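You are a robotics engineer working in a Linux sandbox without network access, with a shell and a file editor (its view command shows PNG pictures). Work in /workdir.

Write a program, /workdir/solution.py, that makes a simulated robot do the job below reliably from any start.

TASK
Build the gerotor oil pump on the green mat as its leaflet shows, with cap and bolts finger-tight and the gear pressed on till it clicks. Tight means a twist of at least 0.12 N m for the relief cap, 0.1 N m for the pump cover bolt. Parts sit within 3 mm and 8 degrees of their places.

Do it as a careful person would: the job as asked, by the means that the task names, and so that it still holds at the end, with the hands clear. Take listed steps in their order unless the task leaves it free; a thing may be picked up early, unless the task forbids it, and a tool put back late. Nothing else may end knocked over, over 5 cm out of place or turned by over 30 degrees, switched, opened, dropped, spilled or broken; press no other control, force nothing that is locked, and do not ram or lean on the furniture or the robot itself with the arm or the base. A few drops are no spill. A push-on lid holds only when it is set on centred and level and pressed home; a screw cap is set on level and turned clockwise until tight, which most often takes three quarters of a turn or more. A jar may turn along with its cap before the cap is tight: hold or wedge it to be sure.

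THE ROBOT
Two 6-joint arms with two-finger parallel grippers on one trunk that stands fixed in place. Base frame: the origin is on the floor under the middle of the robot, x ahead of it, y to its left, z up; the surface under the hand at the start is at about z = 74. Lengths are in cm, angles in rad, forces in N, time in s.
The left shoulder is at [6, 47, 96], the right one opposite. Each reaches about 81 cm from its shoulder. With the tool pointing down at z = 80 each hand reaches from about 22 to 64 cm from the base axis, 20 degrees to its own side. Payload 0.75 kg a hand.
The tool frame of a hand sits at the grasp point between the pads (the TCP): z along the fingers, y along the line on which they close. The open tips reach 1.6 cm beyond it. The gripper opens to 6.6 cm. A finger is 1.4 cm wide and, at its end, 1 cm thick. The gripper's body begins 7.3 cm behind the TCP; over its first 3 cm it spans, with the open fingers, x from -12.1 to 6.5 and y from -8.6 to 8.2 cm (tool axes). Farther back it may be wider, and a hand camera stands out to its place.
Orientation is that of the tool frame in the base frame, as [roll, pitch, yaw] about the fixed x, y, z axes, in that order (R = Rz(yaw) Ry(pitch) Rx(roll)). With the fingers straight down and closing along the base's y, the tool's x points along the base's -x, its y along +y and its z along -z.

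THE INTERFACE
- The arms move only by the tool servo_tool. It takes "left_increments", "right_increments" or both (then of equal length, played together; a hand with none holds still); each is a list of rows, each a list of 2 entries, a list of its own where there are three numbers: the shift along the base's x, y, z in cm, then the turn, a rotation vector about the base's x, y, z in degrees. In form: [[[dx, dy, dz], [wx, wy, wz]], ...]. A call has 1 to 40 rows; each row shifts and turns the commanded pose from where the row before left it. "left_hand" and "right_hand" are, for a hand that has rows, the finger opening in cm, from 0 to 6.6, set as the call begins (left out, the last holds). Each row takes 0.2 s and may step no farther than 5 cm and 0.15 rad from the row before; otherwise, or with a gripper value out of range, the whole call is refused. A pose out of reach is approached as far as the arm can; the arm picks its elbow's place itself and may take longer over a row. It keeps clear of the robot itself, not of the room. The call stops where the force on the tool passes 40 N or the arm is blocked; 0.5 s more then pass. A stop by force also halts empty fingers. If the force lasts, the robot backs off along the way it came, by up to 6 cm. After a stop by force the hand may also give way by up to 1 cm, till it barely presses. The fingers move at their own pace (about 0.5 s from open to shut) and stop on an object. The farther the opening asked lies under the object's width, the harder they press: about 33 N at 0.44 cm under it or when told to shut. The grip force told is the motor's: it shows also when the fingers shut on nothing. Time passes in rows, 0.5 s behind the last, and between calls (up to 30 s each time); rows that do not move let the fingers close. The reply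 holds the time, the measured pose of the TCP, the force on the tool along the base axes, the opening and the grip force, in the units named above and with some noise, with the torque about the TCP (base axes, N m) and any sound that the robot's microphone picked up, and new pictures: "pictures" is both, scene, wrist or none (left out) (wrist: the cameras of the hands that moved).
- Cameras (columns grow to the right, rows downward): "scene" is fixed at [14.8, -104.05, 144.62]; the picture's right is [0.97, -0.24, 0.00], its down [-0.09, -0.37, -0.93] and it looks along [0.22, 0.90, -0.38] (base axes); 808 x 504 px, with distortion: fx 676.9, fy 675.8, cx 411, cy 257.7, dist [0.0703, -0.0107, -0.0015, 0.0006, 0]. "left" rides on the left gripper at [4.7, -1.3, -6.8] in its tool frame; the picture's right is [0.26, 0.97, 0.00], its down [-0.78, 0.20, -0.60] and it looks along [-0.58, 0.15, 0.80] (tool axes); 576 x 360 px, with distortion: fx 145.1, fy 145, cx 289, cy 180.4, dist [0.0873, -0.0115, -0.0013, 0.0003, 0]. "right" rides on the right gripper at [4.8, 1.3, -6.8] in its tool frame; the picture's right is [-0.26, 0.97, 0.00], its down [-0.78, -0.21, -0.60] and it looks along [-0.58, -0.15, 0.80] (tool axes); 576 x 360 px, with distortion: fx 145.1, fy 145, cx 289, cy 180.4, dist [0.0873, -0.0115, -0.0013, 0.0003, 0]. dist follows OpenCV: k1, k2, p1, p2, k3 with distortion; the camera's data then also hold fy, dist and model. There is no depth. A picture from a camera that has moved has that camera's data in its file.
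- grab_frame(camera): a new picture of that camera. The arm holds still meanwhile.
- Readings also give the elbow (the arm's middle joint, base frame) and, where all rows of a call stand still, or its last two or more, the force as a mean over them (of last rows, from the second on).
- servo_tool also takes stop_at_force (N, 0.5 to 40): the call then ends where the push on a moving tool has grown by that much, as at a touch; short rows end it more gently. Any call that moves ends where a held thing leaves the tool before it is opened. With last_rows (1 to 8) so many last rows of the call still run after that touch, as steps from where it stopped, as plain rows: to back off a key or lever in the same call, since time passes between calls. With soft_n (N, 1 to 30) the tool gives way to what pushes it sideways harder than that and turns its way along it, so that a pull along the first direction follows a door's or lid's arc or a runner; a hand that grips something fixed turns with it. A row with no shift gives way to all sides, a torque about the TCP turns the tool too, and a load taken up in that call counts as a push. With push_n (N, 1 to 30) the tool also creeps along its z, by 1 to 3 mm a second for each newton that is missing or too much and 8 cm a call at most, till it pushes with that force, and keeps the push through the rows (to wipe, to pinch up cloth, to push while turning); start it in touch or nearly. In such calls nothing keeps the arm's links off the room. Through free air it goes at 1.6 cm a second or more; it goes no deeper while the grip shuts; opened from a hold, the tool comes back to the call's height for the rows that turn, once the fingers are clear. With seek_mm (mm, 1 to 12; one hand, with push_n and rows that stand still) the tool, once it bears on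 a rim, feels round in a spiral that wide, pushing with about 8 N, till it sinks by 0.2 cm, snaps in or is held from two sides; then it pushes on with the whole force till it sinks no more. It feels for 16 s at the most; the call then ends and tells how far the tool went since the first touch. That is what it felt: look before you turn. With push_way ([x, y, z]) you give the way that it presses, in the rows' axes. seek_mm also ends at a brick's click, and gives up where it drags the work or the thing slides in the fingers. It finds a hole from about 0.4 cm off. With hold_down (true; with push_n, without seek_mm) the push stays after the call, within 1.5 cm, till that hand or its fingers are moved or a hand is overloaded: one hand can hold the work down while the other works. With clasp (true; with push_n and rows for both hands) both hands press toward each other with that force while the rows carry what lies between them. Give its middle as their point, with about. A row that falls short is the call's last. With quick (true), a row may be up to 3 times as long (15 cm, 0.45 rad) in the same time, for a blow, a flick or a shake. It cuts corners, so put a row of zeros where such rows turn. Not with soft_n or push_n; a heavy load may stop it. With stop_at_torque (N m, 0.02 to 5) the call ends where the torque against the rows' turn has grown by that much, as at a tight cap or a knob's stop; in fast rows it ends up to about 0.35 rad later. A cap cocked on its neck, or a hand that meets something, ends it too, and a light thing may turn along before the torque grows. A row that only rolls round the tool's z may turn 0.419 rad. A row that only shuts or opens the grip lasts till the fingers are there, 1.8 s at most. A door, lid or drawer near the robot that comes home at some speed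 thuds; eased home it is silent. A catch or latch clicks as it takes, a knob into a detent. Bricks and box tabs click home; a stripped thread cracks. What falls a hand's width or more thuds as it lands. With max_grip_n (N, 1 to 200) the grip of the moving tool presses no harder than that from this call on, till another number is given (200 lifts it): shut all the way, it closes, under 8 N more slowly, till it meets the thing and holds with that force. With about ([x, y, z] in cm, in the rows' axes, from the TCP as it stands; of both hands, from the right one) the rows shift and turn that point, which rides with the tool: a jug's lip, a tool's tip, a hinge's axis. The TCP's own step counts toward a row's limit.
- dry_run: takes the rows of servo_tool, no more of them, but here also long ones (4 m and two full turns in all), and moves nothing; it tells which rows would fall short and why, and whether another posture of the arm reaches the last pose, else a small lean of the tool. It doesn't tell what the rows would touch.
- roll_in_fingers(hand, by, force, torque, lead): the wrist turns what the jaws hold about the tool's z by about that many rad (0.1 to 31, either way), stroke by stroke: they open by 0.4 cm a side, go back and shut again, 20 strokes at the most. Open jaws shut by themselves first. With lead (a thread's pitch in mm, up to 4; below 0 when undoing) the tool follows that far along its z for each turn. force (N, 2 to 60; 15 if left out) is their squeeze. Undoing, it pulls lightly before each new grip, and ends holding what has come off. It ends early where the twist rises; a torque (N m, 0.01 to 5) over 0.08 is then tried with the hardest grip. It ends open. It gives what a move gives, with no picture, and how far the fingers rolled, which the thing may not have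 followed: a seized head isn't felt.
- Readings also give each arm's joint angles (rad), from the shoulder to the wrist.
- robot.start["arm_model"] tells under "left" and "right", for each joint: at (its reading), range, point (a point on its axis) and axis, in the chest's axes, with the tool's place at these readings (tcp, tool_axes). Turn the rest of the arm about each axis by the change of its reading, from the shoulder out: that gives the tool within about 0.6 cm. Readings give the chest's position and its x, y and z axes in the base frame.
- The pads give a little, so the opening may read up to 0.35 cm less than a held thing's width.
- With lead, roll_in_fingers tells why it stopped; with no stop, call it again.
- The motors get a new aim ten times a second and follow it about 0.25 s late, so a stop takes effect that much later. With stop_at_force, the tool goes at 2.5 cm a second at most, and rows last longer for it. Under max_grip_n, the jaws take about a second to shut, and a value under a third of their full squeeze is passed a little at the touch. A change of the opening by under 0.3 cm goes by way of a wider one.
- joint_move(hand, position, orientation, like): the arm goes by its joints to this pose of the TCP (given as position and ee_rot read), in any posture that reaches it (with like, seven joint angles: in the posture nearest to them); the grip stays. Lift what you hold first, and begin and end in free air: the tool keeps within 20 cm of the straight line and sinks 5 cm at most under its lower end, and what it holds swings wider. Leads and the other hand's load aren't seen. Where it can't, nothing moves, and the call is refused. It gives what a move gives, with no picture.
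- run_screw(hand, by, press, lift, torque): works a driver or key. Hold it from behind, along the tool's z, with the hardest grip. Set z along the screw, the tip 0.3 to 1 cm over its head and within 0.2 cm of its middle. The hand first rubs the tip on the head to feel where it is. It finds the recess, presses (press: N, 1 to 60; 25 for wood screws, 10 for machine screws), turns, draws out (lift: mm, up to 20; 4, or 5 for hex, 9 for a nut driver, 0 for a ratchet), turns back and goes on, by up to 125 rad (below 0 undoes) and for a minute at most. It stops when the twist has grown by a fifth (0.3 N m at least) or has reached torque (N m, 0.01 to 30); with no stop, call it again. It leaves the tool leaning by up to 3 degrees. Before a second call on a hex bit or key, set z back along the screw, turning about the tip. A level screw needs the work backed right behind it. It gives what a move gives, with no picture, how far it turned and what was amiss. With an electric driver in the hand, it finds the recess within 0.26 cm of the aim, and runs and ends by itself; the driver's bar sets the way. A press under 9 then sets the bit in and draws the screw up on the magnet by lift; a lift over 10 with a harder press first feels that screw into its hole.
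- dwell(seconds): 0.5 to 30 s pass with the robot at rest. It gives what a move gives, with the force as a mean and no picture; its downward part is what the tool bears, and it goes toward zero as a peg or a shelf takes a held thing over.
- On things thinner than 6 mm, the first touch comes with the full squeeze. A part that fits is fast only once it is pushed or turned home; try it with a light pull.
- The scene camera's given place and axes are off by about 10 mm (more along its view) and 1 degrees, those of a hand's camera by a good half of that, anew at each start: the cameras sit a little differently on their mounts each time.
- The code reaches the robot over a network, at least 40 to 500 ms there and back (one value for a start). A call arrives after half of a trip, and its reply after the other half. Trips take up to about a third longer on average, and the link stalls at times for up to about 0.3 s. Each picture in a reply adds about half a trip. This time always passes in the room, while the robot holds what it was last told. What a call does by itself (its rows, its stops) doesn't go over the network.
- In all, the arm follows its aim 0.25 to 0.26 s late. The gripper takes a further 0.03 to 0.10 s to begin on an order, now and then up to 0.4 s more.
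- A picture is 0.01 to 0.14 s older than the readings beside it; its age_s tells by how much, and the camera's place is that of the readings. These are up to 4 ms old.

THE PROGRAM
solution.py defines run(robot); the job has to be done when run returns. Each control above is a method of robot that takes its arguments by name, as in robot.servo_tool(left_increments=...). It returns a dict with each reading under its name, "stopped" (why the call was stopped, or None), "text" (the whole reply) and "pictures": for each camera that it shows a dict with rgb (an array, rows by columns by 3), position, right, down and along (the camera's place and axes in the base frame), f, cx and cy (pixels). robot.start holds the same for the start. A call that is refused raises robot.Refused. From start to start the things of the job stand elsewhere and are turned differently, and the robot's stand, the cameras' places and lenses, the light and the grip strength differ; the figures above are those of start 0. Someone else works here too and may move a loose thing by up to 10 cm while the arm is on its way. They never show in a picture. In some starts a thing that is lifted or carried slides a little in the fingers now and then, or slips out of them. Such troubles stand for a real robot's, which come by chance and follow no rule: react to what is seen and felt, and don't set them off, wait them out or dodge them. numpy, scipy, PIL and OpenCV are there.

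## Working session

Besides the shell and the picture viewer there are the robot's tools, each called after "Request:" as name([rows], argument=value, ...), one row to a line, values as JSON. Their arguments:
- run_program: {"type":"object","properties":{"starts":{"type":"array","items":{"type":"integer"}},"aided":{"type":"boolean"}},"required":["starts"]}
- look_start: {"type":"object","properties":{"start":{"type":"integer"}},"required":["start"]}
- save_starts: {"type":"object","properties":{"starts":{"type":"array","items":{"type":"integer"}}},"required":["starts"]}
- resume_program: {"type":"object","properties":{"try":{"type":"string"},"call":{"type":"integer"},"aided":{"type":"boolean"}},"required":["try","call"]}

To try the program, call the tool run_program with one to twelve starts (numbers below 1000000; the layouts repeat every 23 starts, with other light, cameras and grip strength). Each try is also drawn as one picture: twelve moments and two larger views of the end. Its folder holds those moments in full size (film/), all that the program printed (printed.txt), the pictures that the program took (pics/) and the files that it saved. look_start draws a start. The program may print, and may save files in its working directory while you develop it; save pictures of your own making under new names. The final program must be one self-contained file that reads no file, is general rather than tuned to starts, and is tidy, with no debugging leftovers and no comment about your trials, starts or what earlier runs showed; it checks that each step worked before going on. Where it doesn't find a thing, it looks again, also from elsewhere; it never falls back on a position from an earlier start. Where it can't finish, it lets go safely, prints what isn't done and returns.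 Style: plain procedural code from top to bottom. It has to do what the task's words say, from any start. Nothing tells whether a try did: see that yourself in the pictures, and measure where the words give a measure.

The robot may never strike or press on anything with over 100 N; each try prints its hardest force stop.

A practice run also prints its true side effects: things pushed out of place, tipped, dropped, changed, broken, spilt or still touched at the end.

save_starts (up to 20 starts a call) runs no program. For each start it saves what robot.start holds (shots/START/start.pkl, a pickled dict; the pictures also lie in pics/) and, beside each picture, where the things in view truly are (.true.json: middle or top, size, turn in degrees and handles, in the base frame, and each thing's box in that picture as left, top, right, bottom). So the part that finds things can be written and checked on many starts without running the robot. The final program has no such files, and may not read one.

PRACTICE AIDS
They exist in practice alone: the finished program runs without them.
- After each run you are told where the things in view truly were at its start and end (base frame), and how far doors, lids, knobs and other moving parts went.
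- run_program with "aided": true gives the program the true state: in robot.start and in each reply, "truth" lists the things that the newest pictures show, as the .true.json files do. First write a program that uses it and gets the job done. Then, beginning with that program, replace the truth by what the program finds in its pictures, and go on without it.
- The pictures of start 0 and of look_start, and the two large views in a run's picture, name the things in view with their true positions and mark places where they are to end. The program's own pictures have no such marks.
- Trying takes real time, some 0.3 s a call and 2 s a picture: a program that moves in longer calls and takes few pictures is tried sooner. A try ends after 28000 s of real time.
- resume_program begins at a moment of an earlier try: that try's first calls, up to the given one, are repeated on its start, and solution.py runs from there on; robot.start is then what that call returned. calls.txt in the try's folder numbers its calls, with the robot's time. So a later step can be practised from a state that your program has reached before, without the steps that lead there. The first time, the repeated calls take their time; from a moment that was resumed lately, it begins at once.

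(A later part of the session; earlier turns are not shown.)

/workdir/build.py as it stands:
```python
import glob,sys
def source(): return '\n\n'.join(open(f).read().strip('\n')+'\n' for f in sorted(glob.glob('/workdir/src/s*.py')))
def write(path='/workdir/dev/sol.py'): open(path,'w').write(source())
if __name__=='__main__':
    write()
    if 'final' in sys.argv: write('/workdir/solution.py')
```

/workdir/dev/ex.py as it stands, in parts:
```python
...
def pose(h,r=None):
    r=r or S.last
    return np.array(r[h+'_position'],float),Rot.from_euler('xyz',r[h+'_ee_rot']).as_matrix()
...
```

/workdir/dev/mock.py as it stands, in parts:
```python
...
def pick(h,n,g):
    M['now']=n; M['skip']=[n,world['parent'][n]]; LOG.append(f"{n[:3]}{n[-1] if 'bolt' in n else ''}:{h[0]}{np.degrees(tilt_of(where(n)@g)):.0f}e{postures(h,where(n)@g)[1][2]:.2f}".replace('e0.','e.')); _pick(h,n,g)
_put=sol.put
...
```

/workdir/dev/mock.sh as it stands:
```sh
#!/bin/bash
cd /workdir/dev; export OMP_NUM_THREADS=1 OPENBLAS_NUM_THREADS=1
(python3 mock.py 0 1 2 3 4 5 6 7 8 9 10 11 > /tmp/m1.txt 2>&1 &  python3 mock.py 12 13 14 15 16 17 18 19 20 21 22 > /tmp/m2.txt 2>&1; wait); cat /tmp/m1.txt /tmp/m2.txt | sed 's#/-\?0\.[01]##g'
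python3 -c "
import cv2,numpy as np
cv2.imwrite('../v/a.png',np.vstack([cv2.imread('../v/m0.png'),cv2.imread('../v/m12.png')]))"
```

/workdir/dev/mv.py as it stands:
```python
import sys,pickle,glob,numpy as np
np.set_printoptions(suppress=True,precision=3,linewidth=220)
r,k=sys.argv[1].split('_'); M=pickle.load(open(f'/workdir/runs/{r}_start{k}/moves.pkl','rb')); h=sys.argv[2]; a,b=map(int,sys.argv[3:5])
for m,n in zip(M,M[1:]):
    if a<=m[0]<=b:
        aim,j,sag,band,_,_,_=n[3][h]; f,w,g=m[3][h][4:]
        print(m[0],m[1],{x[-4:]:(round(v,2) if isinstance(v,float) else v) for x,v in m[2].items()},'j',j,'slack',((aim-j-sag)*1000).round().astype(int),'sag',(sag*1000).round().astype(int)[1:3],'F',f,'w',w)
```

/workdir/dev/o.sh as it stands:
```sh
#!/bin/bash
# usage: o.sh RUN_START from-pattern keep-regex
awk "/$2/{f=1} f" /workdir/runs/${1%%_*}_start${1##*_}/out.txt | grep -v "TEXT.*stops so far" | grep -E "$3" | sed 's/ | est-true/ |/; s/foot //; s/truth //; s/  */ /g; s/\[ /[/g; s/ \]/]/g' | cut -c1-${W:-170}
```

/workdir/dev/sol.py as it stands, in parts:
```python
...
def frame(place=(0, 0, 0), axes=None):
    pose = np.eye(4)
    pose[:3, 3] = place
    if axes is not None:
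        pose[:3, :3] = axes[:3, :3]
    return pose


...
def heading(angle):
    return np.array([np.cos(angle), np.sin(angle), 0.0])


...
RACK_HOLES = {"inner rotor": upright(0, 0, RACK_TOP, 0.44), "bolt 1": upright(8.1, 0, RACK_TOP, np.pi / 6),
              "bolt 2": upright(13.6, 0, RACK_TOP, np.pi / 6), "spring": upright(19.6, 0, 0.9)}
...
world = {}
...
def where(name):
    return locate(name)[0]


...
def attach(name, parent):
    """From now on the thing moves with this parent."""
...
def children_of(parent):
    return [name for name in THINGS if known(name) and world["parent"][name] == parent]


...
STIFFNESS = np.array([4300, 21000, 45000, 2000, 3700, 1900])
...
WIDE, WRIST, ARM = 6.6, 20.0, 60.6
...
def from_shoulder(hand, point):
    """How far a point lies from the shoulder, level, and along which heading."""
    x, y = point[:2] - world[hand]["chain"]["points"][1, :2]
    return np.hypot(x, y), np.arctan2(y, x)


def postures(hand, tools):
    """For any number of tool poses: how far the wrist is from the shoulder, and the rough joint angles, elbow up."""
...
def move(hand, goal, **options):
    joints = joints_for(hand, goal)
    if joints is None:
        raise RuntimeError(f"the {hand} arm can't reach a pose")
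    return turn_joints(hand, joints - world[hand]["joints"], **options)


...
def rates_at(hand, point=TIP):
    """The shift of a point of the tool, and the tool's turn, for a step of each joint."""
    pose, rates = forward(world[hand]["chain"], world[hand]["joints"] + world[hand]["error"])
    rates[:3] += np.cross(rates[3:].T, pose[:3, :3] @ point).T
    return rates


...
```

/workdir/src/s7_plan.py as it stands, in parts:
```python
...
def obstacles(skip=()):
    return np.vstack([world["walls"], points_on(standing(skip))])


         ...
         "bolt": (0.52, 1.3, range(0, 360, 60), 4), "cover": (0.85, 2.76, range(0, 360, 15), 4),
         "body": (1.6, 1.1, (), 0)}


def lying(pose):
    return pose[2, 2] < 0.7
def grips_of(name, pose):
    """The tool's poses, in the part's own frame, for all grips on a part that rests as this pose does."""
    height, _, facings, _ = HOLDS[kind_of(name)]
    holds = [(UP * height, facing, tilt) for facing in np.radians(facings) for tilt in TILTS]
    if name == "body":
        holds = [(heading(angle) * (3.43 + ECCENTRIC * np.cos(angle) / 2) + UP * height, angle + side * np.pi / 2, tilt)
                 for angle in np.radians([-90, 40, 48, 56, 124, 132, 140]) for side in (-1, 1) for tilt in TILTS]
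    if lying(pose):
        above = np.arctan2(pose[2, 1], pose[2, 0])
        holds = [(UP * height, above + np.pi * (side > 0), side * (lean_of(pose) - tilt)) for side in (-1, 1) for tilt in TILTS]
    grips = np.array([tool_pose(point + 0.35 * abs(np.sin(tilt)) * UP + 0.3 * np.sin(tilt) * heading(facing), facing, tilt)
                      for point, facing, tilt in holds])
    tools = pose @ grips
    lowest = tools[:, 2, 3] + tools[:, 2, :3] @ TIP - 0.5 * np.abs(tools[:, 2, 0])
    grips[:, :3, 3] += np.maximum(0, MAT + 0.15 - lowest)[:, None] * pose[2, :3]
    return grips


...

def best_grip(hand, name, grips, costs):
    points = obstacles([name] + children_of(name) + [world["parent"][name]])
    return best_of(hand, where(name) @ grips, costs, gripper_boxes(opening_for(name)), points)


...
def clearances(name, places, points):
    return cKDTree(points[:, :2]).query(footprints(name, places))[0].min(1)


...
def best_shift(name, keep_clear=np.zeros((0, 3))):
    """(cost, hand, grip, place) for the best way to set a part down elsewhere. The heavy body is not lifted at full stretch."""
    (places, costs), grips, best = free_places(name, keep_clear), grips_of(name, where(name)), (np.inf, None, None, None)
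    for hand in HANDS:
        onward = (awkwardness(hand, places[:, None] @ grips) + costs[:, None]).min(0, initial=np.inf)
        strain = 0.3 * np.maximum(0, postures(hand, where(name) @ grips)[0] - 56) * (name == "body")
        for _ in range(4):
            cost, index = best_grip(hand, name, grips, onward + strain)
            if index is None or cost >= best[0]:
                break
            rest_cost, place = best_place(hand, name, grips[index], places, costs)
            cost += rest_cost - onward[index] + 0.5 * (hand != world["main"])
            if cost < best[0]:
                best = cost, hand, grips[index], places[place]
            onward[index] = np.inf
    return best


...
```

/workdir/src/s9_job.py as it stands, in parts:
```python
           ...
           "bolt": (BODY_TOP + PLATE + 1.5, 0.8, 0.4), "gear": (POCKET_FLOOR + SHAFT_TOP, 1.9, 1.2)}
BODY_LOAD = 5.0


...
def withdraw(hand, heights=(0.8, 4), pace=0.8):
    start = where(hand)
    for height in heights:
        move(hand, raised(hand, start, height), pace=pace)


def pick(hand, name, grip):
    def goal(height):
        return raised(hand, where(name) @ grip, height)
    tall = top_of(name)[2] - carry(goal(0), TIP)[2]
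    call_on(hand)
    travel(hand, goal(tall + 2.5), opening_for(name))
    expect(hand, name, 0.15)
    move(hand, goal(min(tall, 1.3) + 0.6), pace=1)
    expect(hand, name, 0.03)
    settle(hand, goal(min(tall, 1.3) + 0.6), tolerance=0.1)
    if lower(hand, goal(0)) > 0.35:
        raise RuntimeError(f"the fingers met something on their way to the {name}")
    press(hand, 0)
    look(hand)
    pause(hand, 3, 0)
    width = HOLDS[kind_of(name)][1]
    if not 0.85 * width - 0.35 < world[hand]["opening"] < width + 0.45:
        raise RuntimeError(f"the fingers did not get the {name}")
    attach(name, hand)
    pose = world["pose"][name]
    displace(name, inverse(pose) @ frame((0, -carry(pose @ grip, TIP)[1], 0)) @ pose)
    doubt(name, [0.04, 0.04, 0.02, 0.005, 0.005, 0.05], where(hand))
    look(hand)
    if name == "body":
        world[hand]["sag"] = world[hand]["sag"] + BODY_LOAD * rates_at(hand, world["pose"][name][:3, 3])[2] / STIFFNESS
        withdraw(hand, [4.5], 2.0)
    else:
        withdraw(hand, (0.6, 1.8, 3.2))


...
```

```bash
cd /workdir && python3 - <<'E'
def sub(f,a,b,n=1):
    s=open(f).read(); assert a in s,(f,a); open(f,'w').write(s.replace(a,b,n))
sub('src/s7_plan.py','''def best_grip(hand, name, grips, costs):
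    points''','''def drags_for(hand, name, tools):
    """How far a part has to be drawn toward the shoulder before that is strong enough to lift it with each of these grips."""
    shoulder = world[hand]["chain"]["points"][1, :2]
    wrist, tips = (np.linalg.norm(tools[..., :2, 3] - back * tools[..., :2, 2] - shoulder, axis=-1) for back in (WRIST, 0))
    elbow = ARM / 2 * np.sin(postures(hand, tools)[1][..., 1] + 0.2)
    moment = 1.17 * elbow + 1.14 * wrist + 0.53 * tips + MASSES.get(name, 0) * from_shoulder(hand, where(name)[:3, 3])[0]
    return (moment - STRENGTH) / 2.4


def free_run(hand, name):
    """How far a part can be drawn over the mat toward the shoulder without meeting another."""
    inward, steps = -heading(from_shoulder(hand, where(name)[:3, 3])[1]), np.arange(0, 9, 0.5)
    room = clearances(name, np.array([frame(step * inward) @ where(name) for step in steps]), obstacles([name] + children_of(name)))
    return steps[np.cumprod(room > min(1.2, room[0] - 0.01)).sum() - 1] * (world["parent"][name] is None)


def best_grip(hand, name, grips, costs):
    drags = drags_for(hand, name, where(name) @ grips)
    lacking = np.maximum(0, drags - free_run(hand, name))
    costs = costs + 0.25 * np.maximum(0, drags + 1) + np.where(lacking < 2.5, lacking, np.inf)
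    points''')
sub('src/s7_plan.py','''         "body": (1.6, 1.1, (), 0)}
''','''         "body": (1.6, 1.1, (), 0)}
# Masses in kg, and the moment in kg cm, with that of the arm itself, that a shoulder lifts with some to spare.
MASSES, STRENGTH = {"body": 0.35, "outer rotor": 0.14, "inner rotor": 0.12, "gear": 0.12, "cover": 0.11}, 143.0
''')
sub('src/s7_plan.py','''        strain = 0.3 * np.maximum(0, postures(hand, where(name) @ grips)[0] - 56) * (name == "body")
''','')
sub('src/s7_plan.py','onward + strain)','onward)')
sub('src/s7_plan.py',' The heavy body is not lifted at full stretch.','')
sub('src/s9_job.py','''    attach(name, hand)
''','''    drag = min(drags_for(hand, name, where(hand)), free_run(hand, name))
    attach(name, hand)
''')
sub('src/s9_job.py','''    if name == "body":
        world[hand]["sag"] = world[hand]["sag"] + BODY_LOAD * rates_at(hand, world["pose"][name][:3, 3])[2] / STIFFNESS
        withdraw(hand, [4.5], 2.0)
    else:
        withdraw(hand, (0.6, 1.8, 3.2))
''','''    if drag > 0.3:
        move(hand, frame(-drag * heading(from_shoulder(hand, where(name)[:3, 3])[1])) @ where(hand), pace=0.7, free=False)
    world[hand]["sag"] = world[hand]["sag"] + 14 * MASSES.get(name, 0) * rates_at(hand, pose[:3, 3])[2] / STIFFNESS
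    withdraw(hand, (0.6, 1.8, 3.2) if name in RACK_HOLES else (1.2, 3.5))
''')
sub('src/s9_job.py','BODY_LOAD = 5.0\n','')
sub('dev/mock.py',"""e{postures(h,where(n)@g)[1][2]:.2f}".replace('e0.','e.'));""",""""+(f"[{drags_for(h,n,where(n)@g):.1f}/{free_run(h,n):.1f}]" if drags_for(h,n,where(n)@g)>0 else ''));""")
E
python3 build.py && time dev/mock.sh | cut -c1-230
```

```text
0 left gea:l7> bod:r40[3.4/6.0]> out:r46[2.2/8.5]> out:l14[0.3/1.5] inn:l0 plu:r7> plu:l14/-0.2 spr:l7 cap:r0> cap:l14/-0.2 cov:l21/0.2 bol1:l0 bol2:l0 gea:l7 21s
1 right bod:r0[2.2/8.5]> out:r21[0.1/8.5]> out:r0 inn:r7 plu:r0 spr:r0 cap:r0 cov:l46[1.3/8.5]> cov:r0 bol1:r0 bol2:r0 gea:r0 11s
2 left bod:l14[1.5/1.5]> out:l0 inn:l0 plu:l21> plu:l0 spr:l0 cap:l7 cov:l21/0.4 bol1:l0 bol2:l0 gea:r7> gea:l0 13s
3 right bod:r0[4.4/8.5]> out:l7> out:r0 inn:r14 plu:l7> plu:r0 spr:r0 cap:r0 cov:l27> cov:r7 bol1:r0 bol2:r0 gea:r0 12s
4 right bod:r0> out:r14[0.3/2.5]> out:r0 inn:r7 plu:r0 spr:r0 cap:r21> cap:r0 cov:l27> cov:r0 bol1:r0 bol2:r0 gea:r0 13s
5 left out:l7> bod:r0> bod:r40> out:l7 inn:l0 plu:r21> plu:l0 spr:l7 cap:l14/-0.2 cov:l33/0.8 bol1:l0 bol2:l0 gea:l0 16s
6 left bod:l0> out:l0 inn:l0 plu:l0 spr:l0 cap:r0> cap:l0 cov:l0 bol1:l0 bol2:l0 gea:r0> gea:l0 11s
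7 left out:l0> cap:l21> bod:l14[5.6/6.5]> out:l0 inn:l0 plu:l0 spr:l0 cap:l0 cov:l0 bol1:l0 bol2:l0 gea:l14 11s
8 left cov:l14> bod:l33[4.2/4.5]> out:l0 inn:l0 plu:r0> plu:l0 spr:l0 cap:l0 cov:l14/0.3 bol1:l0 bol2:l0 gea:l0 12s
9 right bod:r0[1.6/8.5]> out:r46[1.6/4.5] !room 0.01 outer rotor at [61. -4. 76.] !room 0.02 outer rotor at [61. -4. 78.]> out:r0 inn:r0 plu:r0 spr:r0 cap:r27> cap:r0 cov:r0 bol1:r0 bol2:r0 gea:r0 9s
10 right gea:r0> cap:r7> cap:r7> cap:r7> cap:r7> cap:r7> cap:r7> cap:r7> cap:r7> !! the body could not be brought within reach 14s
11 right gea:r0> cap:r0> bod:r27[5.1/6.5]> out:r7 inn:r7 plu:r0 spr:r0 cap:r0 cov:l40[0.2/8.5]> cov:r0 bol1:r0 bol2:r0 gea:r0 10s
12 right out:r0 inn:r0 plu:r27> plu:r0 spr:r0 cap:r0 cov:r33> cov:r0 bol1:r0 bol2:r0 gea:r14 13s
13 right bod:r0> out:r21> out:r0 inn:r0 plu:r0 spr:r0 cap:r0 cov:l21> cov:r0 bol1:r0 bol2:r0 gea:r0 12s
14 left bod:l7[1.7/8.5]> out:l0 inn:l0 plu:l14 spr:l21/-0.4 cap:r27> cap:l0 cov:l0 bol1:l0 bol2:l0 gea:l21 14s
15 left out:l0> bod:l14[5.5/6.0]> out:l0 inn:l0 plu:r27> plu:l0 spr:l21> spr:l0 cap:l21> cap:l0 cov:l0 bol1:l0 bol2:l0 gea:l14 14s
16 right cap:r0> bod:r0[0.4/8.5]> out:l0> out:r0 inn:r27[0.3]/0.6 plu:r0 spr:r0 cap:r0 cov:l40[0.9/8.5]> cov:r7 bol1:r7 bol2:r0 gea:r0 13s
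17 right bod:r27[7.2/8.5]> out:r27[0.9/4.0] !room 0.00 outer rotor at [45.  7. 76.] !room 0.00 outer rotor at [45.  7. 78.]> out:r0 inn:r7 plu:r7 spr:r0 cap:r0 cov:r33[0.9/2.0]/0.8 bol1:r0 bol2:r0 gea:r7 11s
18 left bod:l0[4.0/4.0]> out:l0 inn:l0 plu:l0 spr:l0 cap:r0> cap:l0 cov:l27/-0.6 bol1:l0 bol2:l0 gea:l0 10s
19 left out:l0> bod:r33> out:l0 inn:l0 plu:r0> plu:l0 spr:l0 cap:l0 cov:l27 bol1:l0 bol2:l0 gea:r40[0.4/8.5]> gea:l0 14s
20 left out:l0> bod:r33[1.1/8.5]> out:l0 inn:l0 plu:l14 spr:l0 cap:l0 cov:l27/0.6 bol1:l0 bol2:l0 gea:l0 11s
21 left out:l14> plu:l0> gea:r21> bod:l40[4.9/5.0]> out:l14[0.6/3.5] inn:l0 plu:l0 spr:l7 cap:r14> cap:l0 cov:l21/0.4 bol1:l0 bol2:l0 gea:r7> gea:l7 20s
22 right gea:r7> bod:r40[2.4/2.0]> out:l7> out:r7 inn:r40/-0.6 plu:r0 spr:r0 cap:r0 cov:l46> cov:r7 bol1:r14 bol2:r0 gea:r7 13s
real	2m35.402s
user	4m45.491s
sys	0m6.881s
```

```bash
cd /workdir && W=150 dev/o.sh 020_12 "# screw_in cap" "." | grep -v " pic " | head -70
```

```text
# screw_in cap @329
 lowered -0.22 miss [0.15 0.1] p 0.0
 bear z 3.82 tip [51.39 -15.78 78.24] Fz 21.6 p 17.9 tw 0.050 lag 5 w 2.12
 cap [51.2, -15.3, 78.8] yaw -69.0 tilt 1 [77.8, 79.7] | [0.11 -0.24 -0.] yaw -0.4 lean 0.4 
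 body [46.5, -16.2, 76.1] yaw -80.0 tilt 0 [74.0, 78.1] | [0.02 -0.19 -0.02] yaw 0.0 lean 0.2 
 stroke tip [51.25 -15.38 78.02] Fz 20.2 p 16.5 tw -0.038 lag 4 w 2.12
 bear z 3.72 tip [51.46 -15.97 78.21] Fz 22.0 p 15.9 tw 0.052 lag 0 w 2.12
 cap [51.1, -15.4, 78.7] yaw 49.0 tilt 0 [77.7, 79.6] | [0.12 -0.35 -0.] yaw -178.9 lean 0.2 
 body [46.3, -16.2, 76.1] yaw -81.0 tilt 0 [74.0, 78.1] | [0.11 -0.3 -0.02] yaw -0.1 lean 0.2 
 stroke tip [51.19 -15.25 78.03] Fz 17.6 p 14.7 tw 0.048 lag 0 w 2.12
 bear z 3.63 tip [51.52 -15.98 78.17] Fz 20.7 p 15.9 tw -0.031 lag 1 w 2.13
 cap [51.1, -15.4, 78.6] yaw 168.0 tilt 0 [77.6, 79.5] | [-0.03 -0.59 0.01] yaw 60.8 lean 0.2 
 body [46.4, -16.2, 76.1] yaw -81.0 tilt 0 [74.0, 78.1] | [-0.15 -0.45 -0.02] yaw -1.2 lean 0.2 
 stroke tip [51.22 -15.26 77.97] Fz 20.1 p 14.6 tw 0.002 lag -4 w 2.13
 bear z 3.53 tip [51.61 -16.33 77.95] Fz 21.9 p 15.7 tw 0.014 lag -3 w 2.14
 cap [51.1, -15.6, 78.5] yaw -73.0 tilt 0 [77.5, 79.4] | [0.02 -0.37 0.01] yaw -59.0 lean 0.2 
 body [46.3, -16.3, 76.1] yaw -82.0 tilt 0 [74.0, 78.1] | [0.02 -0.34 -0.02] yaw -0.0 lean 0.2 
 stroke tip [51.24 -15.25 77.54] Fz 16.2 p 13.2 tw 0.016 lag -2 w 2.14
 bear z 3.44 tip [51.55 -16.2 77.84] Fz 26.7 p 15.8 tw 0.041 lag -1 w 2.12
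 cap [51.2, -15.6, 78.4] yaw 47.0 tilt 0 [77.4, 79.3] | [-0.12 -0.52 0.02] yaw 179.7 lean 0.2 
 body [46.4, -16.2, 76.1] yaw -83.0 tilt 0 [74.0, 78.1] | [-0.14 -0.46 -0.02] yaw -0.5 lean 0.3 
 stroke tip [51.27 -15.48 77.6] Fz 19.4 p 14.4 tw 0.045 lag -3 w 2.12
 bear z 3.34 tip [51.69 -16.27 77.83] Fz 24.1 p 15.9 tw 0.023 lag 5 w 2.12
 cap [51.3, -15.7, 78.3] yaw 165.0 tilt 0 [77.3, 79.2] | [-0.02 -0.39 0.01] yaw 60.9 lean 0.2 
 body [46.5, -16.2, 76.1] yaw -83.0 tilt 0 [74.0, 78.1] | [-0.04 -0.4 -0.02] yaw -0.8 lean 0.3 
 stroke tip [51.3 -15.37 77.4] Fz 18.7 p 13.3 tw -0.155 lag 13 w 2.12
Trouble: the body is not where it was @395
 at expect < screw_in < fit
# back_off @395
# fit cap @399
# check_seated cap @399
 seated True [0.02 5.82 3.19] lean 0 yaw -15
 cap [51.1, -15.7, 78.2] yaw -74.0 tilt 0 [77.2, 79.1] | [0.11 -0.2 -0.03] yaw -60.5 lean 0.2 
 body [46.3, -15.8, 76.0] yaw -89.0 tilt 0 [74.0, 78.1] | [0.07 -0.13 0.08] yaw -0.4 lean 0.3 
# screw_in cap @400
 lowered -0.07 miss [0.14 0.06] p 0.0
 bear z 3.20 tip [51.35 -16.39 77.43] Fz 20.3 p 16.0 tw 0.040 lag -3 w 2.13
 cap [51.0, -15.8, 78.2] yaw -75.0 tilt 1 [77.2, 79.1] | [0.24 -0.16 -0.03] yaw -59.7 lean 0.3 
 body [46.2, -15.9, 76.1] yaw -90.0 tilt 0 [74.0, 78.2] | [0.19 -0.1 -0.02] yaw 0.6 lean 0.3 
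 STOP 412 stopped in row 3 (right hand): the torque grew by the amount asked; the commanded pose is now the measured one
 stroke tip [51.29 -16.47 77.43] Fz 1.8 p -0.0 tw 0.172 lag -5 w 2.13
 at stop tip [51.29 -16.47 77.43] Fz 1.8 p -0.0 tw 0.172 lag -5 w 2.13
 rest tip [51.29 -16.47 77.43] Fz 2.3 p -0.0 tw 0.162 lag -3 w 2.13
 yaws -89.0 [(-86.0, [77.2, 79.1])]
 repress tip [51.32 -16.48 77.4] Fz 23.2 p 18.8 tw 0.136 lag 6 w 2.12
 creep 5 tip [51.32 -16.48 77.4] Fz 22.8 p 19.3 tw 0.004 lag 17 w 2.12
 creep -2 tip [51.31 -16.48 77.4] Fz 21.7 p 19.8 tw -0.159 lag 22 w 2.12
 creep -9 tip [51.31 -16.48 77.4] Fz 20.2 p 19.7 tw -0.196 lag 27 w 2.12
 yaws -89.0 [(-87.0, [77.2, 79.1])]
 creep -17 tip [51.3 -16.49 77.41] Fz 20.2 p 19.7 tw -0.195 lag 31 w 2.12
 creep -30 tip [51.29 -16.49 77.41] Fz 19.3 p 19.2 tw -0.196 lag 30 w 2.12
 creep -42 tip [51.28 -16.49 77.41] Fz 19.6 p 19.9 tw -0.242 lag 30 w 2.12
 yaws -90.0 [(-88.0, [77.2, 79.1])]
 creep -53 tip [51.26 -16.5 77.41] Fz 18.3 p 19.2 tw -0.245 lag 31 w 2.12
 creep -66 tip [51.25 -16.49 77.41] Fz 18.5 p 19.0 tw -0.149 lag 30 w 2.12
 creep -74 tip [51.26 -16.49 77.4] Fz 24.4 p 19.0 tw -0.267 lag 34 w 2.12
 yaws -91.0 [(-90.0, [77.2, 79.1])]
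 creep -90 tip [51.24 -16.48 77.4] Fz 22.6 p 18.8 tw -0.256 lag 30 w 2.12
 creep -99 tip [51.23 -16.48 77.41] Fz 18.6 p 18.9 tw -0.220 lag 33 w 2.12
 creep -114 tip [51.22 -16.48 77.4] Fz 23.1 p 18.8 tw -0.245 lag 30 w 2.12
 yaws -92.0 [(-92.0, [77.2, 79.1])]
 cap [51.0, -15.8, 78.2] yaw -92.0 tilt 0 [77.2, 79.1] | [0.06 -0.27 -0.02] yaw 179.7 lean 0.3 
 body [46.2, -15.7, 76.0] yaw -92.0 tilt 0 [74.0, 78.1] | [0. -0.17 0.08] yaw -0.4 lean 0.3 
# fit cover @431
# inspect cover @431
 spot cover 0.78 [55.8 -0.3 74.]t0
 cover [55.4, -0.1, 75.0] yaw -22.0 tilt 0 [74.0, 76.0] | [0.2 -0.28 0.] yaw 179.9 lean 0.0 
# pick right cover [0.3 0.5 2.5]t33 @434
 lowered -0.10 miss [0.07 -0.] p 0.1
 in hand cover [0.87 -0.02 2.44] axis [-0.55 0.01 -0.83] w 2.57
```

```bash
cd /workdir && W=130 dev/o.sh 020_12 "# fit bolt 1" "." | grep -v " pic \|^ body" | awk '/creep/{c++; if(c%3) next} 1' | head -130
```

```text
# fit bolt 1 @518
# pick right bolt 1 [-0.1 0.2 2.2]t0 @518
 lowered -0.01 miss [0.01 0.08] p 0.0
 in hand bolt 1 [0.06 0.01 2.22] axis [0.01 -0.01 -1.] w 1.19
 bolt 1 [32.8, -7.9, 79.2] yaw -89.0 tilt 1 [77.9, 80.6] | [0.04 -0.02 -0.03] yaw 0.2 lean 0.1 
# insert bolt 1 @534
 in hand bolt 1 [0.05 0.02 2.22] axis [0.01 -0.01 -1.] w 1.19
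 bolt 1 [45.6, -10.7, 80.2] yaw -83.0 tilt 1 [78.9, 81.5] | [0.13 -0.1 -0.06] yaw 0.8 lean 0.1 
 lowered 0.09 miss [0.11 -0.02] p 2.2
 bolt 1 [45.5, -10.7, 78.0] yaw -86.0 tilt 0 [76.7, 79.3] | [0.08 -0.05 -0.03] yaw 2.2 lean 1.1 
# check_seated bolt 1 @555
 seated True [-4.88 0.01 4.08] lean 0 yaw 40
 bolt 1 [45.5, -10.7, 78.0] yaw -86.0 tilt 0 [76.7, 79.3] | [0.14 -0.09 -0.12] yaw 2.5 lean 0.3 
# screw_in bolt 1 @556
 lowered -0.08 miss [0.08 0.01] p 0.6
Trouble: the fingers did not get the bolt 1 @570
 at bear_down < screw_in < fit
# back_off @570
# fit bolt 1 @574
# check_seated bolt 1 @574
 seated True [-4.9 0.02 4.07] lean 0 yaw 40
 bolt 1 [45.5, -10.6, 78.0] yaw -91.0 tilt 0 [76.7, 79.3] | [0.05 -0.21 -0.13] yaw 7.9 lean 0.4 
# screw_in bolt 1 @575
 lowered -0.11 miss [0.18 0.23] p 0.7
Trouble: the fingers did not get the bolt 1 @589
 at bear_down < screw_in < fit
# back_off @589
# fit bolt 1 @593
# check_seated bolt 1 @593
 seated True [-4.9 0.02 4.07] lean 0 yaw 38
 bolt 1 [45.5, -10.6, 78.0] yaw -95.0 tilt 0 [76.7, 79.3] | [0.07 -0.19 -0.12] yaw 9.8 lean 0.5 
# screw_in bolt 1 @594
 lowered -0.04 miss [-0.06 -0.01] p 1.0
 bear z 4.08 tip [46.13 -10.44 78.15] Fz 20.6 p 16.0 tw 0.009 lag 35 w 1.48
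 bolt 1 [45.7, -10.3, 78.0] yaw -99.0 tilt 0 [76.7, 79.3] | [-0.04 -0.5 -0.11] yaw 9.8 lean 0.5 
 stroke tip [45.5 -10.17 77.73] Fz 11.7 p 13.2 tw -0.081 lag 36 w 1.54
Trouble: the body is not where it was @612
 at expect < screw_in < fit
# back_off @612
# fit bolt 1 @616
# check_seated bolt 1 @616
 seated True [-4.91 -0. 4.05] lean 0 yaw 19
 bolt 1 [45.6, -10.4, 78.0] yaw 18.0 tilt 0 [76.7, 79.3] | [0.07 -0.08 -0.14] yaw -121.9 lean 0.3 
# screw_in bolt 1 @617
 lowered 0.11 miss [-0.05 -0.12] p 1.5
 bear z 4.07 tip [45.99 -10.46 78.45] Fz 22.4 p 16.1 tw 0.045 lag 12 w 1.19
 bolt 1 [45.6, -10.2, 78.0] yaw 16.0 tilt 0 [76.7, 79.3] | [0.19 -0.34 -0.13] yaw -121.3 lean 0.3 
 stroke tip [45.65 -10.15 78.43] Fz 23.3 p 15.9 tw -0.029 lag 17 w 1.23
 bear z 4.02 tip [46.01 -10.43 78.43] Fz 23.4 p 15.9 tw 0.039 lag 13 w 1.16
 bolt 1 [45.7, -10.2, 77.9] yaw 133.0 tilt 0 [76.6, 79.2] | [0.07 -0.17 -0.07] yaw 121.1 lean 0.3 
 stroke tip [45.7 -10.11 78.36] Fz 19.3 p 15.2 tw -0.029 lag 22 w 1.2
 bear z 3.93 tip [45.84 -10.2 78.32] Fz 21.8 p 15.0 tw 0.026 lag 14 w 1.16
 bolt 1 [45.8, -10.0, 77.8] yaw -107.0 tilt 0 [76.5, 79.1] | [-0.06 -0.37 -0.06] yaw 0.1 lean 0.3 
 stroke tip [45.61 -10.24 78.25] Fz 22.8 p 14.5 tw -0.049 lag 24 w 1.19
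 bear z 3.89 tip [45.85 -10.38 78.26] Fz 23.4 p 16.8 tw 0.017 lag 14 w 1.2
 bolt 1 [45.5, -10.1, 77.7] yaw 13.0 tilt 0 [76.4, 79.0] | [0.13 -0.16 -0.] yaw -119.8 lean 0.3 
 stroke tip [45.49 -9.97 78.18] Fz 17.1 p 16.3 tw -0.013 lag 22 w 1.21
 bear z 3.79 tip [45.96 -10.32 78.17] Fz 20.2 p 16.2 tw -0.020 lag 19 w 1.18
 bolt 1 [45.5, -10.1, 77.6] yaw 132.0 tilt 0 [76.3, 78.9] | [0.16 -0.12 0.] yaw 120.7 lean 0.3 
 stroke tip [45.56 -9.87 78.09] Fz 20.5 p 15.6 tw -0.064 lag 19 w 1.19
Trouble: the fingers did not get the bolt 1 @678
 at bear_down < screw_in < fit
# back_off @678
# fit bolt 1 @682
# check_seated bolt 1 @682
 seated True [-4.9 -0.02 3.72] lean 0 yaw 18
 bolt 1 [45.6, -10.0, 77.5] yaw -109.0 tilt 0 [76.2, 78.8] | [0.12 -0.12 0.03] yaw 1.8 lean 0.3 
# screw_in bolt 1 @683
 lowered -0.11 miss [0.04 0.03] p 0.0
 bear z 3.70 tip [45.9 -10.1 78.14] Fz 22.1 p 16.2 tw 0.057 lag 14 w 1.21
 bolt 1 [45.7, -9.9, 77.5] yaw -109.0 tilt 0 [76.2, 78.8] | [0.12 -0.26 0.02] yaw 0.5 lean 0.3 
 stroke tip [45.79 -9.93 77.98] Fz 24.0 p 15.2 tw -0.080 lag 24 w 1.22
 bear z 3.62 tip [46.21 -9.69 78.02] Fz 24.9 p 16.3 tw 0.045 lag 12 w 1.19
 bolt 1 [46.0, -9.5, 77.5] yaw 11.0 tilt 0 [76.2, 78.8] | [-0.03 -0.45 -0.07] yaw -119.6 lean 0.3 
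 stroke tip [45.91 -9.7 77.91] Fz 23.2 p 15.7 tw -0.038 lag 25 w 1.2
 bear z 3.52 tip [46.42 -9.56 77.91] Fz 22.3 p 15.7 tw 0.049 lag 16 w 1.16
 bolt 1 [46.0, -9.3, 77.4] yaw 131.0 tilt 0 [76.1, 78.7] | [0.09 -0.31 -0.07] yaw 120.9 lean 0.3 
 stroke tip [45.97 -9.1 77.84] Fz 19.6 p 15.2 tw -0.081 lag 24 w 1.17
Trouble: the body is not where it was @717
 at expect < screw_in < fit
# back_off @717
# fit bolt 1 @721
# check_seated bolt 1 @721
 seated True [-4.9 -0. 3.45] lean 0 yaw 2
 bolt 1 [46.0, -9.3, 77.3] yaw -108.0 tilt 0 [76.0, 78.6] | [0.22 -0.12 -0.03] yaw -21.1 lean 0.3 
# screw_in bolt 1 @722
 lowered 0.08 miss [0.01 -0.06] p 1.3
 bear z 3.45 tip [46.34 -9.32 77.76] Fz 22.3 p 16.2 tw 0.018 lag 22 w 1.43
 bolt 1 [45.9, -9.2, 77.3] yaw -110.0 tilt 0 [76.0, 78.6] | [0.34 -0.19 -0.03] yaw -19.5 lean 0.3 
 STOP 734 stopped in row 3 (right hand): the torque grew by the amount asked; the commanded pose is now the measured one
 stroke tip [46.36 -9.33 77.78] Fz 0.5 p -3.8 tw -0.010 lag -3 w 1.43
 at stop tip [46.36 -9.33 77.78] Fz 0.5 p -3.8 tw -0.010 lag -3 w 1.43
 rest tip [46.37 -9.33 77.78] Fz 0.3 p -3.7 tw -0.038 lag -1 w 1.43
 yaws -99.0 [(-117.0, [76.0, 78.6])]
 repress tip [46.4 -9.34 77.75] Fz 27.2 p 21.0 tw 0.011 lag 1 w 1.44
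 creep -14 tip [46.39 -9.34 77.76] Fz 24.2 p 21.0 tw -0.421 lag 22 w 1.44
 yaws -99.0 [(-117.0, [76.0, 78.6])]
 creep -47 tip [46.4 -9.36 77.75] Fz 25.5 p 21.0 tw -0.401 lag 25 w 1.44
 yaws -99.0 [(-118.0, [76.0, 78.6])]
 creep -78 tip [46.4 -9.36 77.75] Fz 25.8 p 21.0 tw -0.391 lag 30 w 1.48
 yaws -99.0 [(-118.0, [76.0, 78.6])]
 creep -115 tip [46.43 -9.36 77.75] Fz 25.9 p 21.0 tw -0.461 lag 29 w 1.46
 yaws -99.0 [(-119.0, [76.0, 78.6])]
 bolt 1 [45.9, -9.2, 77.3] yaw -119.0 tilt 0 [76.0, 78.6] | [0.3 -0.12 -0.04] yaw -81.0 lean 0.3 
# fit bolt 2 @753
# pick right bolt 2 [-0.1 0.2 2.2]t0 @753
 lowered 0.08 miss [-0.12 -0.04] p 1.7
 in hand bolt 2 [0.11 0.01 2.22] axis [-0.02 -0. -1.] w 1.18
 bolt 2 [32.5, -13.7, 79.1] yaw -89.0 tilt 1 [77.8, 80.4] | [0.08 -0.06 -0.08] yaw 0.7 lean 0.2 
# insert bolt 2 @769
 in hand bolt 2 [0.11 0.02 2.28] axis [-0.02 0. -1.] w 1.18
 bolt 2 [44.5, -18.4, 80.5] yaw 130.0 tilt 3 [79.1, 81.9] | [0.03 -0.23 0.] yaw -0.1 lean 2.8 
 lowered 0.83 miss [-0.25 -0.19] p 6.4
 in hand bolt 2 [0.11 0.02 2.29] axis [-0.01 0. -1.] w 1.18
 bolt 2 [44.3, -18.8, 79.4] yaw 129.0 tilt 1 [78.1, 80.7] | [0.07 -0.22 -0.02] yaw 1.0 lean 0.6 
 STOP 791 stopped in row 2 (right hand): the force on the tool passed its limit at 40 N (the readings are from after the
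Trouble: the right arm was stopped: stopped in row 2 (right hand): the force on the tool passed its limit at 40 N (the readings ar
 at turn_joints < lower < insert < fit
# back_off @791
# fit bolt 2 @795
# insert bolt 2 @795
 in hand bolt 2 [0.11 0. 2.21] axis [-0.01 0. -1.] w 1.19
 bolt 2 [44.3, -19.0, 80.6] yaw 148.0 tilt 2 [79.2, 81.9] | [-0.06 -0.19 0.] yaw 2.4 lean 0.4 
 lowered 0.08 miss [-0.06 0.04] p 0.6
 bolt 2 [44.2, -19.3, 78.0] yaw 148.0 tilt 0 [76.7, 79.3] | [0.07 -0.23 0.01] yaw 1.8 lean 0.3 
# check_seated bolt 2 @813
 seated True [4.91 -0.02 4.15] lean 0 yaw -90
 bolt 2 [44.3, -19.3, 78.0] yaw 148.0 tilt 0 [76.7, 79.3] | [-0.15 -0.16 0.01] yaw -8.8 lean 0.3 
# screw_in bolt 2 @814
 lowered 0.04 miss [0.05 -0.01] p 0.3
```

```bash
cd /workdir && for s in 6 13 52 98; do echo "== $s"; grep -E "^# (fit|screw|press)|Trouble|STOP|lost" runs/020_start$s/out.txt | cut -c1-70 | sed 's/^# //; s/Trouble: the/!/' | tr '\n' ';' | cut -c1-1500; echo; done
```

```text
== 6
Trouble: not found: rack, cap, inner rotor, bolt 1, bolt 2, plunger, s;fit outer rotor @137;fit inner rotor @172;fit plunger @212;fit spring @254;fit cap @292;screw_in cap @370;   STOP 429 stopped in row 4 (left hand): the torque grew by the amoun;! body is not where it was @446;fit cap @450;screw_in cap @451;   STOP 463 stopped in row 2 (left hand): the torque grew by the amoun;! body is not where it was @480;fit cap @484;screw_in cap @485;   STOP 497 stopped in row 3 (left hand): the torque grew by the amoun;fit cover @516;fit bolt 1 @573;screw_in bolt 1 @606;! fingers did not get the bolt 1 @620;fit bolt 1 @624;screw_in bolt 1 @625;! fingers did not get the bolt 1 @641;fit bolt 1 @645;screw_in bolt 1 @646;! fingers did not get the bolt 1 @660;fit bolt 1 @664;screw_in bolt 1 @665;! fingers did not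 get the bolt 1 @678;fit bolt 1 @682;screw_in bolt 1 @683;! fingers did not get the bolt 1 @697;fit bolt 1 @701;screw_in bolt 1 @702;! fingers did not get the bolt 1 @716;fit bolt 1 @720;screw_in bolt 1 @721;! fingers did not get the bolt 1 @736;

== 13
fit outer rotor @69;fit inner rotor @148;fit plunger @194;fit spring @229;fit cap @264;screw_in cap @301;! body is not where it was @331;fit cap @335;screw_in cap @336;   STOP 374 stopped in row 5 (right hand): the torque grew by the amou;fit cover @393;! body is not where it was @461;fit cover @480;fit bolt 1 @536;screw_in bolt 1 @566;! fingers did not get the bolt 1 @580;fit bolt 1 @584;screw_in bolt 1 @585;! fingers did not get the bolt 1 @597;fit bolt 1 @601;screw_in bolt 1 @602;! fingers did not get the bolt 1 @617;fit bolt 1 @621;screw_in bolt 1 @622;! fingers did not get the bolt 1 @634;fit bolt 1 @638;screw_in bolt 1 @639;! fingers did not get the bolt 1 @651;fit bolt 1 @655;screw_in bolt 1 @656;! fingers did not get the bolt 1 @672;fit bolt 1 @676;screw_in bolt 1 @677;! fingers did not get the bolt 1 @688;

== 52
fit outer rotor @65;fit inner rotor @102;fit plunger @142;! plunger did not go in @223;fit plunger @239;fit spring @284;fit cap @317;! cap is not where it was @362;fit cap @366;screw_in cap @444;! body is not where it was @463;fit cap @467;screw_in cap @468;   STOP 516 stopped in row 39 (left hand): the torque grew by the amou;fit cover @535;Trouble: row 1 steps farther than a row can; nothing moved @538;fit cover @542;Trouble: row 1 steps farther than a row can; nothing moved @545;fit cover @549;fit bolt 1 @599;screw_in bolt 1 @635;! fingers did not get the bolt 1 @652;fit bolt 1 @656;screw_in bolt 1 @657;! fingers did not get the bolt 1 @669;fit bolt 1 @673;screw_in bolt 1 @681;! fingers did not get the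 bolt 1 @693;fit bolt 1 @697;!re is no way to move the bolt 1 @716;fit bolt 1 @720;!re is no way to move the bolt 1 @726;fit bolt 1 @730;!re is no way to move the bolt 1 @736;fit bolt 1 @740;!re is no way to move the bolt 1 @746;

== 98
Trouble: not found: rack, cap, inner rotor, bolt 1, bolt 2, plunger, s;fit outer rotor @136;fit inner rotor @173;   lost at [32.64 24.92 75.99] rack;! inner rotor slipped out of the fingers @190;   STOP 191 stopped in row 1 (left hand): the held thing left the tool;fit inner rotor @194;fit plunger @226;fit spring @263;fit cap @303;screw_in cap @376;   STOP 432 stopped in row 38 (left hand): the torque grew by the amou;fit cover @451;fit bolt 1 @493;! bolt 1 is not seen in its seat @547;fit bolt 1 @551;!re is no way to move the bolt 1 @570;fit bolt 1 @574;!re is no way to move the bolt 1 @577;fit bolt 1 @581;!re is no way to move the bolt 1 @584;fit bolt 1 @588;!re is no way to move the bolt 1 @591;fit bolt 1 @595;!re is no way to move the bolt 1 @598;fit bolt 1 @602;!re is no way to move the bolt 1 @605;
```

```bash
cd /workdir && python3 dev/mv.py 020_13 right 574 582 | cut -c1-170; W=150 dev/o.sh 020_13 "# screw_in bolt 1" "." | grep -v "^ body" | head -24; for s in 6 12 13 52 98; do grep -B1 "body is not where" runs/020_start$s/out.txt | grep pic | sed "s/^/$s/" | cut -c1-150; done
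```

```text
574 823.2 {} j [-0.502  0.808  1.115  0.005  1.221  0.058] slack [-3 17 -3  2 -3  1] sag [-42  55] F [-17.9, -9.7, 0.9] w 2.71
575 824.2 {} j [-0.503  0.82   1.113  0.005  1.213  0.057] slack [-2 21  0  2 -2  2] sag [-42  55] F [-7.4, -4.6, 2.2] w 2.71
576 825.1 {} j [-0.504  0.832  1.113  0.012  1.204  0.054] slack [-1 21 -1 -1  1  5] sag [-42  55] F [-8.9, -5.6, 0.9] w 2.71
577 826.3 {} j [-0.507  0.836  1.118  0.019  1.191  0.058] slack [-2 27 -6 -1  5  2] sag [-42  55] F [4.5, 1.9, 3.0] w 2.71
578 827.2 {} j [-0.508  0.843  1.12   0.02   1.192  0.058] slack [-2 23 -7 -1  4  1] sag [-42  55] F [-13.2, -7.4, 1.6] w 2.71
579 829.0 {} j [-0.512  0.837  1.167 -0.007  1.134  2.146] slack [  2  29 -54  26  62   7] sag [-42  55] F [13.2, 10.9, 3.3] w 2.7
580 831.2 {'hand': 0.0} j [-0.503  0.806  1.229 -0.022  1.06   2.163] slack [ -9  99 -44  17  74 -17] sag [-42  55] F [12.3, 6.2, 24.6] w 1.52
581 832.1 {} j [-0.497  0.779  1.278 -0.04   1.001  2.176] slack [ -5  26 -49  18  59 -13] sag [-42  55] F [14.1, 7.6, 2.4] w 1.52
582 833.5 {'hand': 2.5} j [-0.499  0.777  1.281 -0.037  0.993  2.172] slack [ -4  29 -52  15  67  -9] sag [-42  55] F [11.5, 7.4, 0.0] w 2.52
# screw_in bolt 1 @566
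 pic 112 call 569 right body:0.70/352/0 cover:0.67/164/1 inner rotor:0.63/27/1 bolt 1:0.78/50/0 cap:0.75/110/0
 pic 113 call 571 right body:0.67/385/0 cover:0.66/161/1 inner rotor:0.53/42/0 bolt 1:0.68/59/0 cap:0.74/119/0
 lowered -0.20 miss [0.1 0.05] p -0.0
Trouble: the fingers did not get the bolt 1 @580
 at bear_down < screw_in < fit
# back_off @580
# fit bolt 1 @584
# check_seated bolt 1 @584
 pic 114 call 585 right body:0.50/446/0 bolt 1:0.52/34/0 bolt 1:0.57/34/0 bolt 1:0.55/34/0 bolt 1:0.52/34/0 bolt 1:0.49/37/0 bolt 1:0.52/34/0 bolt 1:0
 seated True [-4.94 0.01 4.2] lean 0 yaw 69
 bolt 1 [53.3, -21.3, 78.0] yaw -110.0 tilt 0 [76.7, 79.3] | [-0.29 0.24 0.01] yaw 4.5 lean 0.3 
# screw_in bolt 1 @585
 pic 115 call 588 right body:0.71/337/0 cover:0.68/172/0 inner rotor:0.65/19/0 bolt 1:0.78/49/0 cap:0.77/105/0
 pic 116 call 590 right body:0.69/370/0 cover:0.69/151/0 inner rotor:0.62/23/0 bolt 1:0.76/55/0 cap:0.72/118/0
 lowered 0.07 miss [-0.05 -0.04] p 0.8
Trouble: the fingers did not get the bolt 1 @597
 at bear_down < screw_in < fit
# back_off @597
# fit bolt 1 @601
# check_seated bolt 1 @601
 pic 117 call 602 right body:0.54/392/0 bolt 1:0.52/33/0 bolt 1:0.50/35/0 bolt 1:0.45/31/0 bolt 1:0.48/33/0 bolt 1:0.50/33/0 bolt 1:0.50/31/0 bolt 1:0
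 seated True [-4.95 0.01 4.19] lean 1 yaw 67
 bolt 1 [53.3, -21.2, 78.0] yaw -106.0 tilt 0 [76.7, 79.3] | [-0.27 0.17 -0.] yaw -1.0 lean 0.4 
6  pic 100 call 446 left body:0.40/601/4 inner rotor:0.67/135/4 outer rotor:0.44/191/7 bolt 1:0.64/62/4 cap:0.66/96/3 rack:0.72/170/1
6  pic 104 call 480 left body:0.30/579/7 inner rotor:0.65/140/8 outer rotor:0.30/181/1 bolt 1:0.64/64/0 cap:0.70/108/2 rack:0.73/184/1
12  pic 77 call 395 right body:0.36/611/6 inner rotor:0.72/102/6 outer rotor:0.73/171/4 cap:0.69/97/6 cover:0.74/74/0 gear:0.76/19/1
12  pic 115 call 612 right body:0.43/411/1 cover:0.71/203/1 inner rotor:0.43/52/1 gear:0.73/233/0 bolt 1:0.67/54/3 cap:0.24/120/0 rack:0.65/136/1
12  pic 129 call 717 right body:0.47/365/1 cover:0.73/141/1 inner rotor:0.38/30/0 bolt 1:0.37/51/9 cap:0.43/125/13 bolt 2:0.52/79/1 rack:0.67/153/2
12  pic 160 call 898 right body:0.45/357/2 cover:0.65/192/2 inner rotor:0.39/49/2 bolt 2:0.45/51/1 bolt 1:0.40/79/7 rack:0.63/81/1 gear:0.36/58/0
13  pic 70 call 331 right body:0.44/616/1 inner rotor:0.54/188/1 gear:0.73/301/0 outer rotor:0.68/154/1 cap:0.59/122/2
13  pic 91 call 461 right body:0.57/38/0 cover:0.60/243/0 gear:0.82/27/0
52  pic 100 call 463 left body:0.46/530/4 inner rotor:0.65/80/5 outer rotor:0.83/144/4 cap:0.71/97/1 bolt 2:0.62/76/0 bolt 1:0.66/44/0 rack:0.68/237/0
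```

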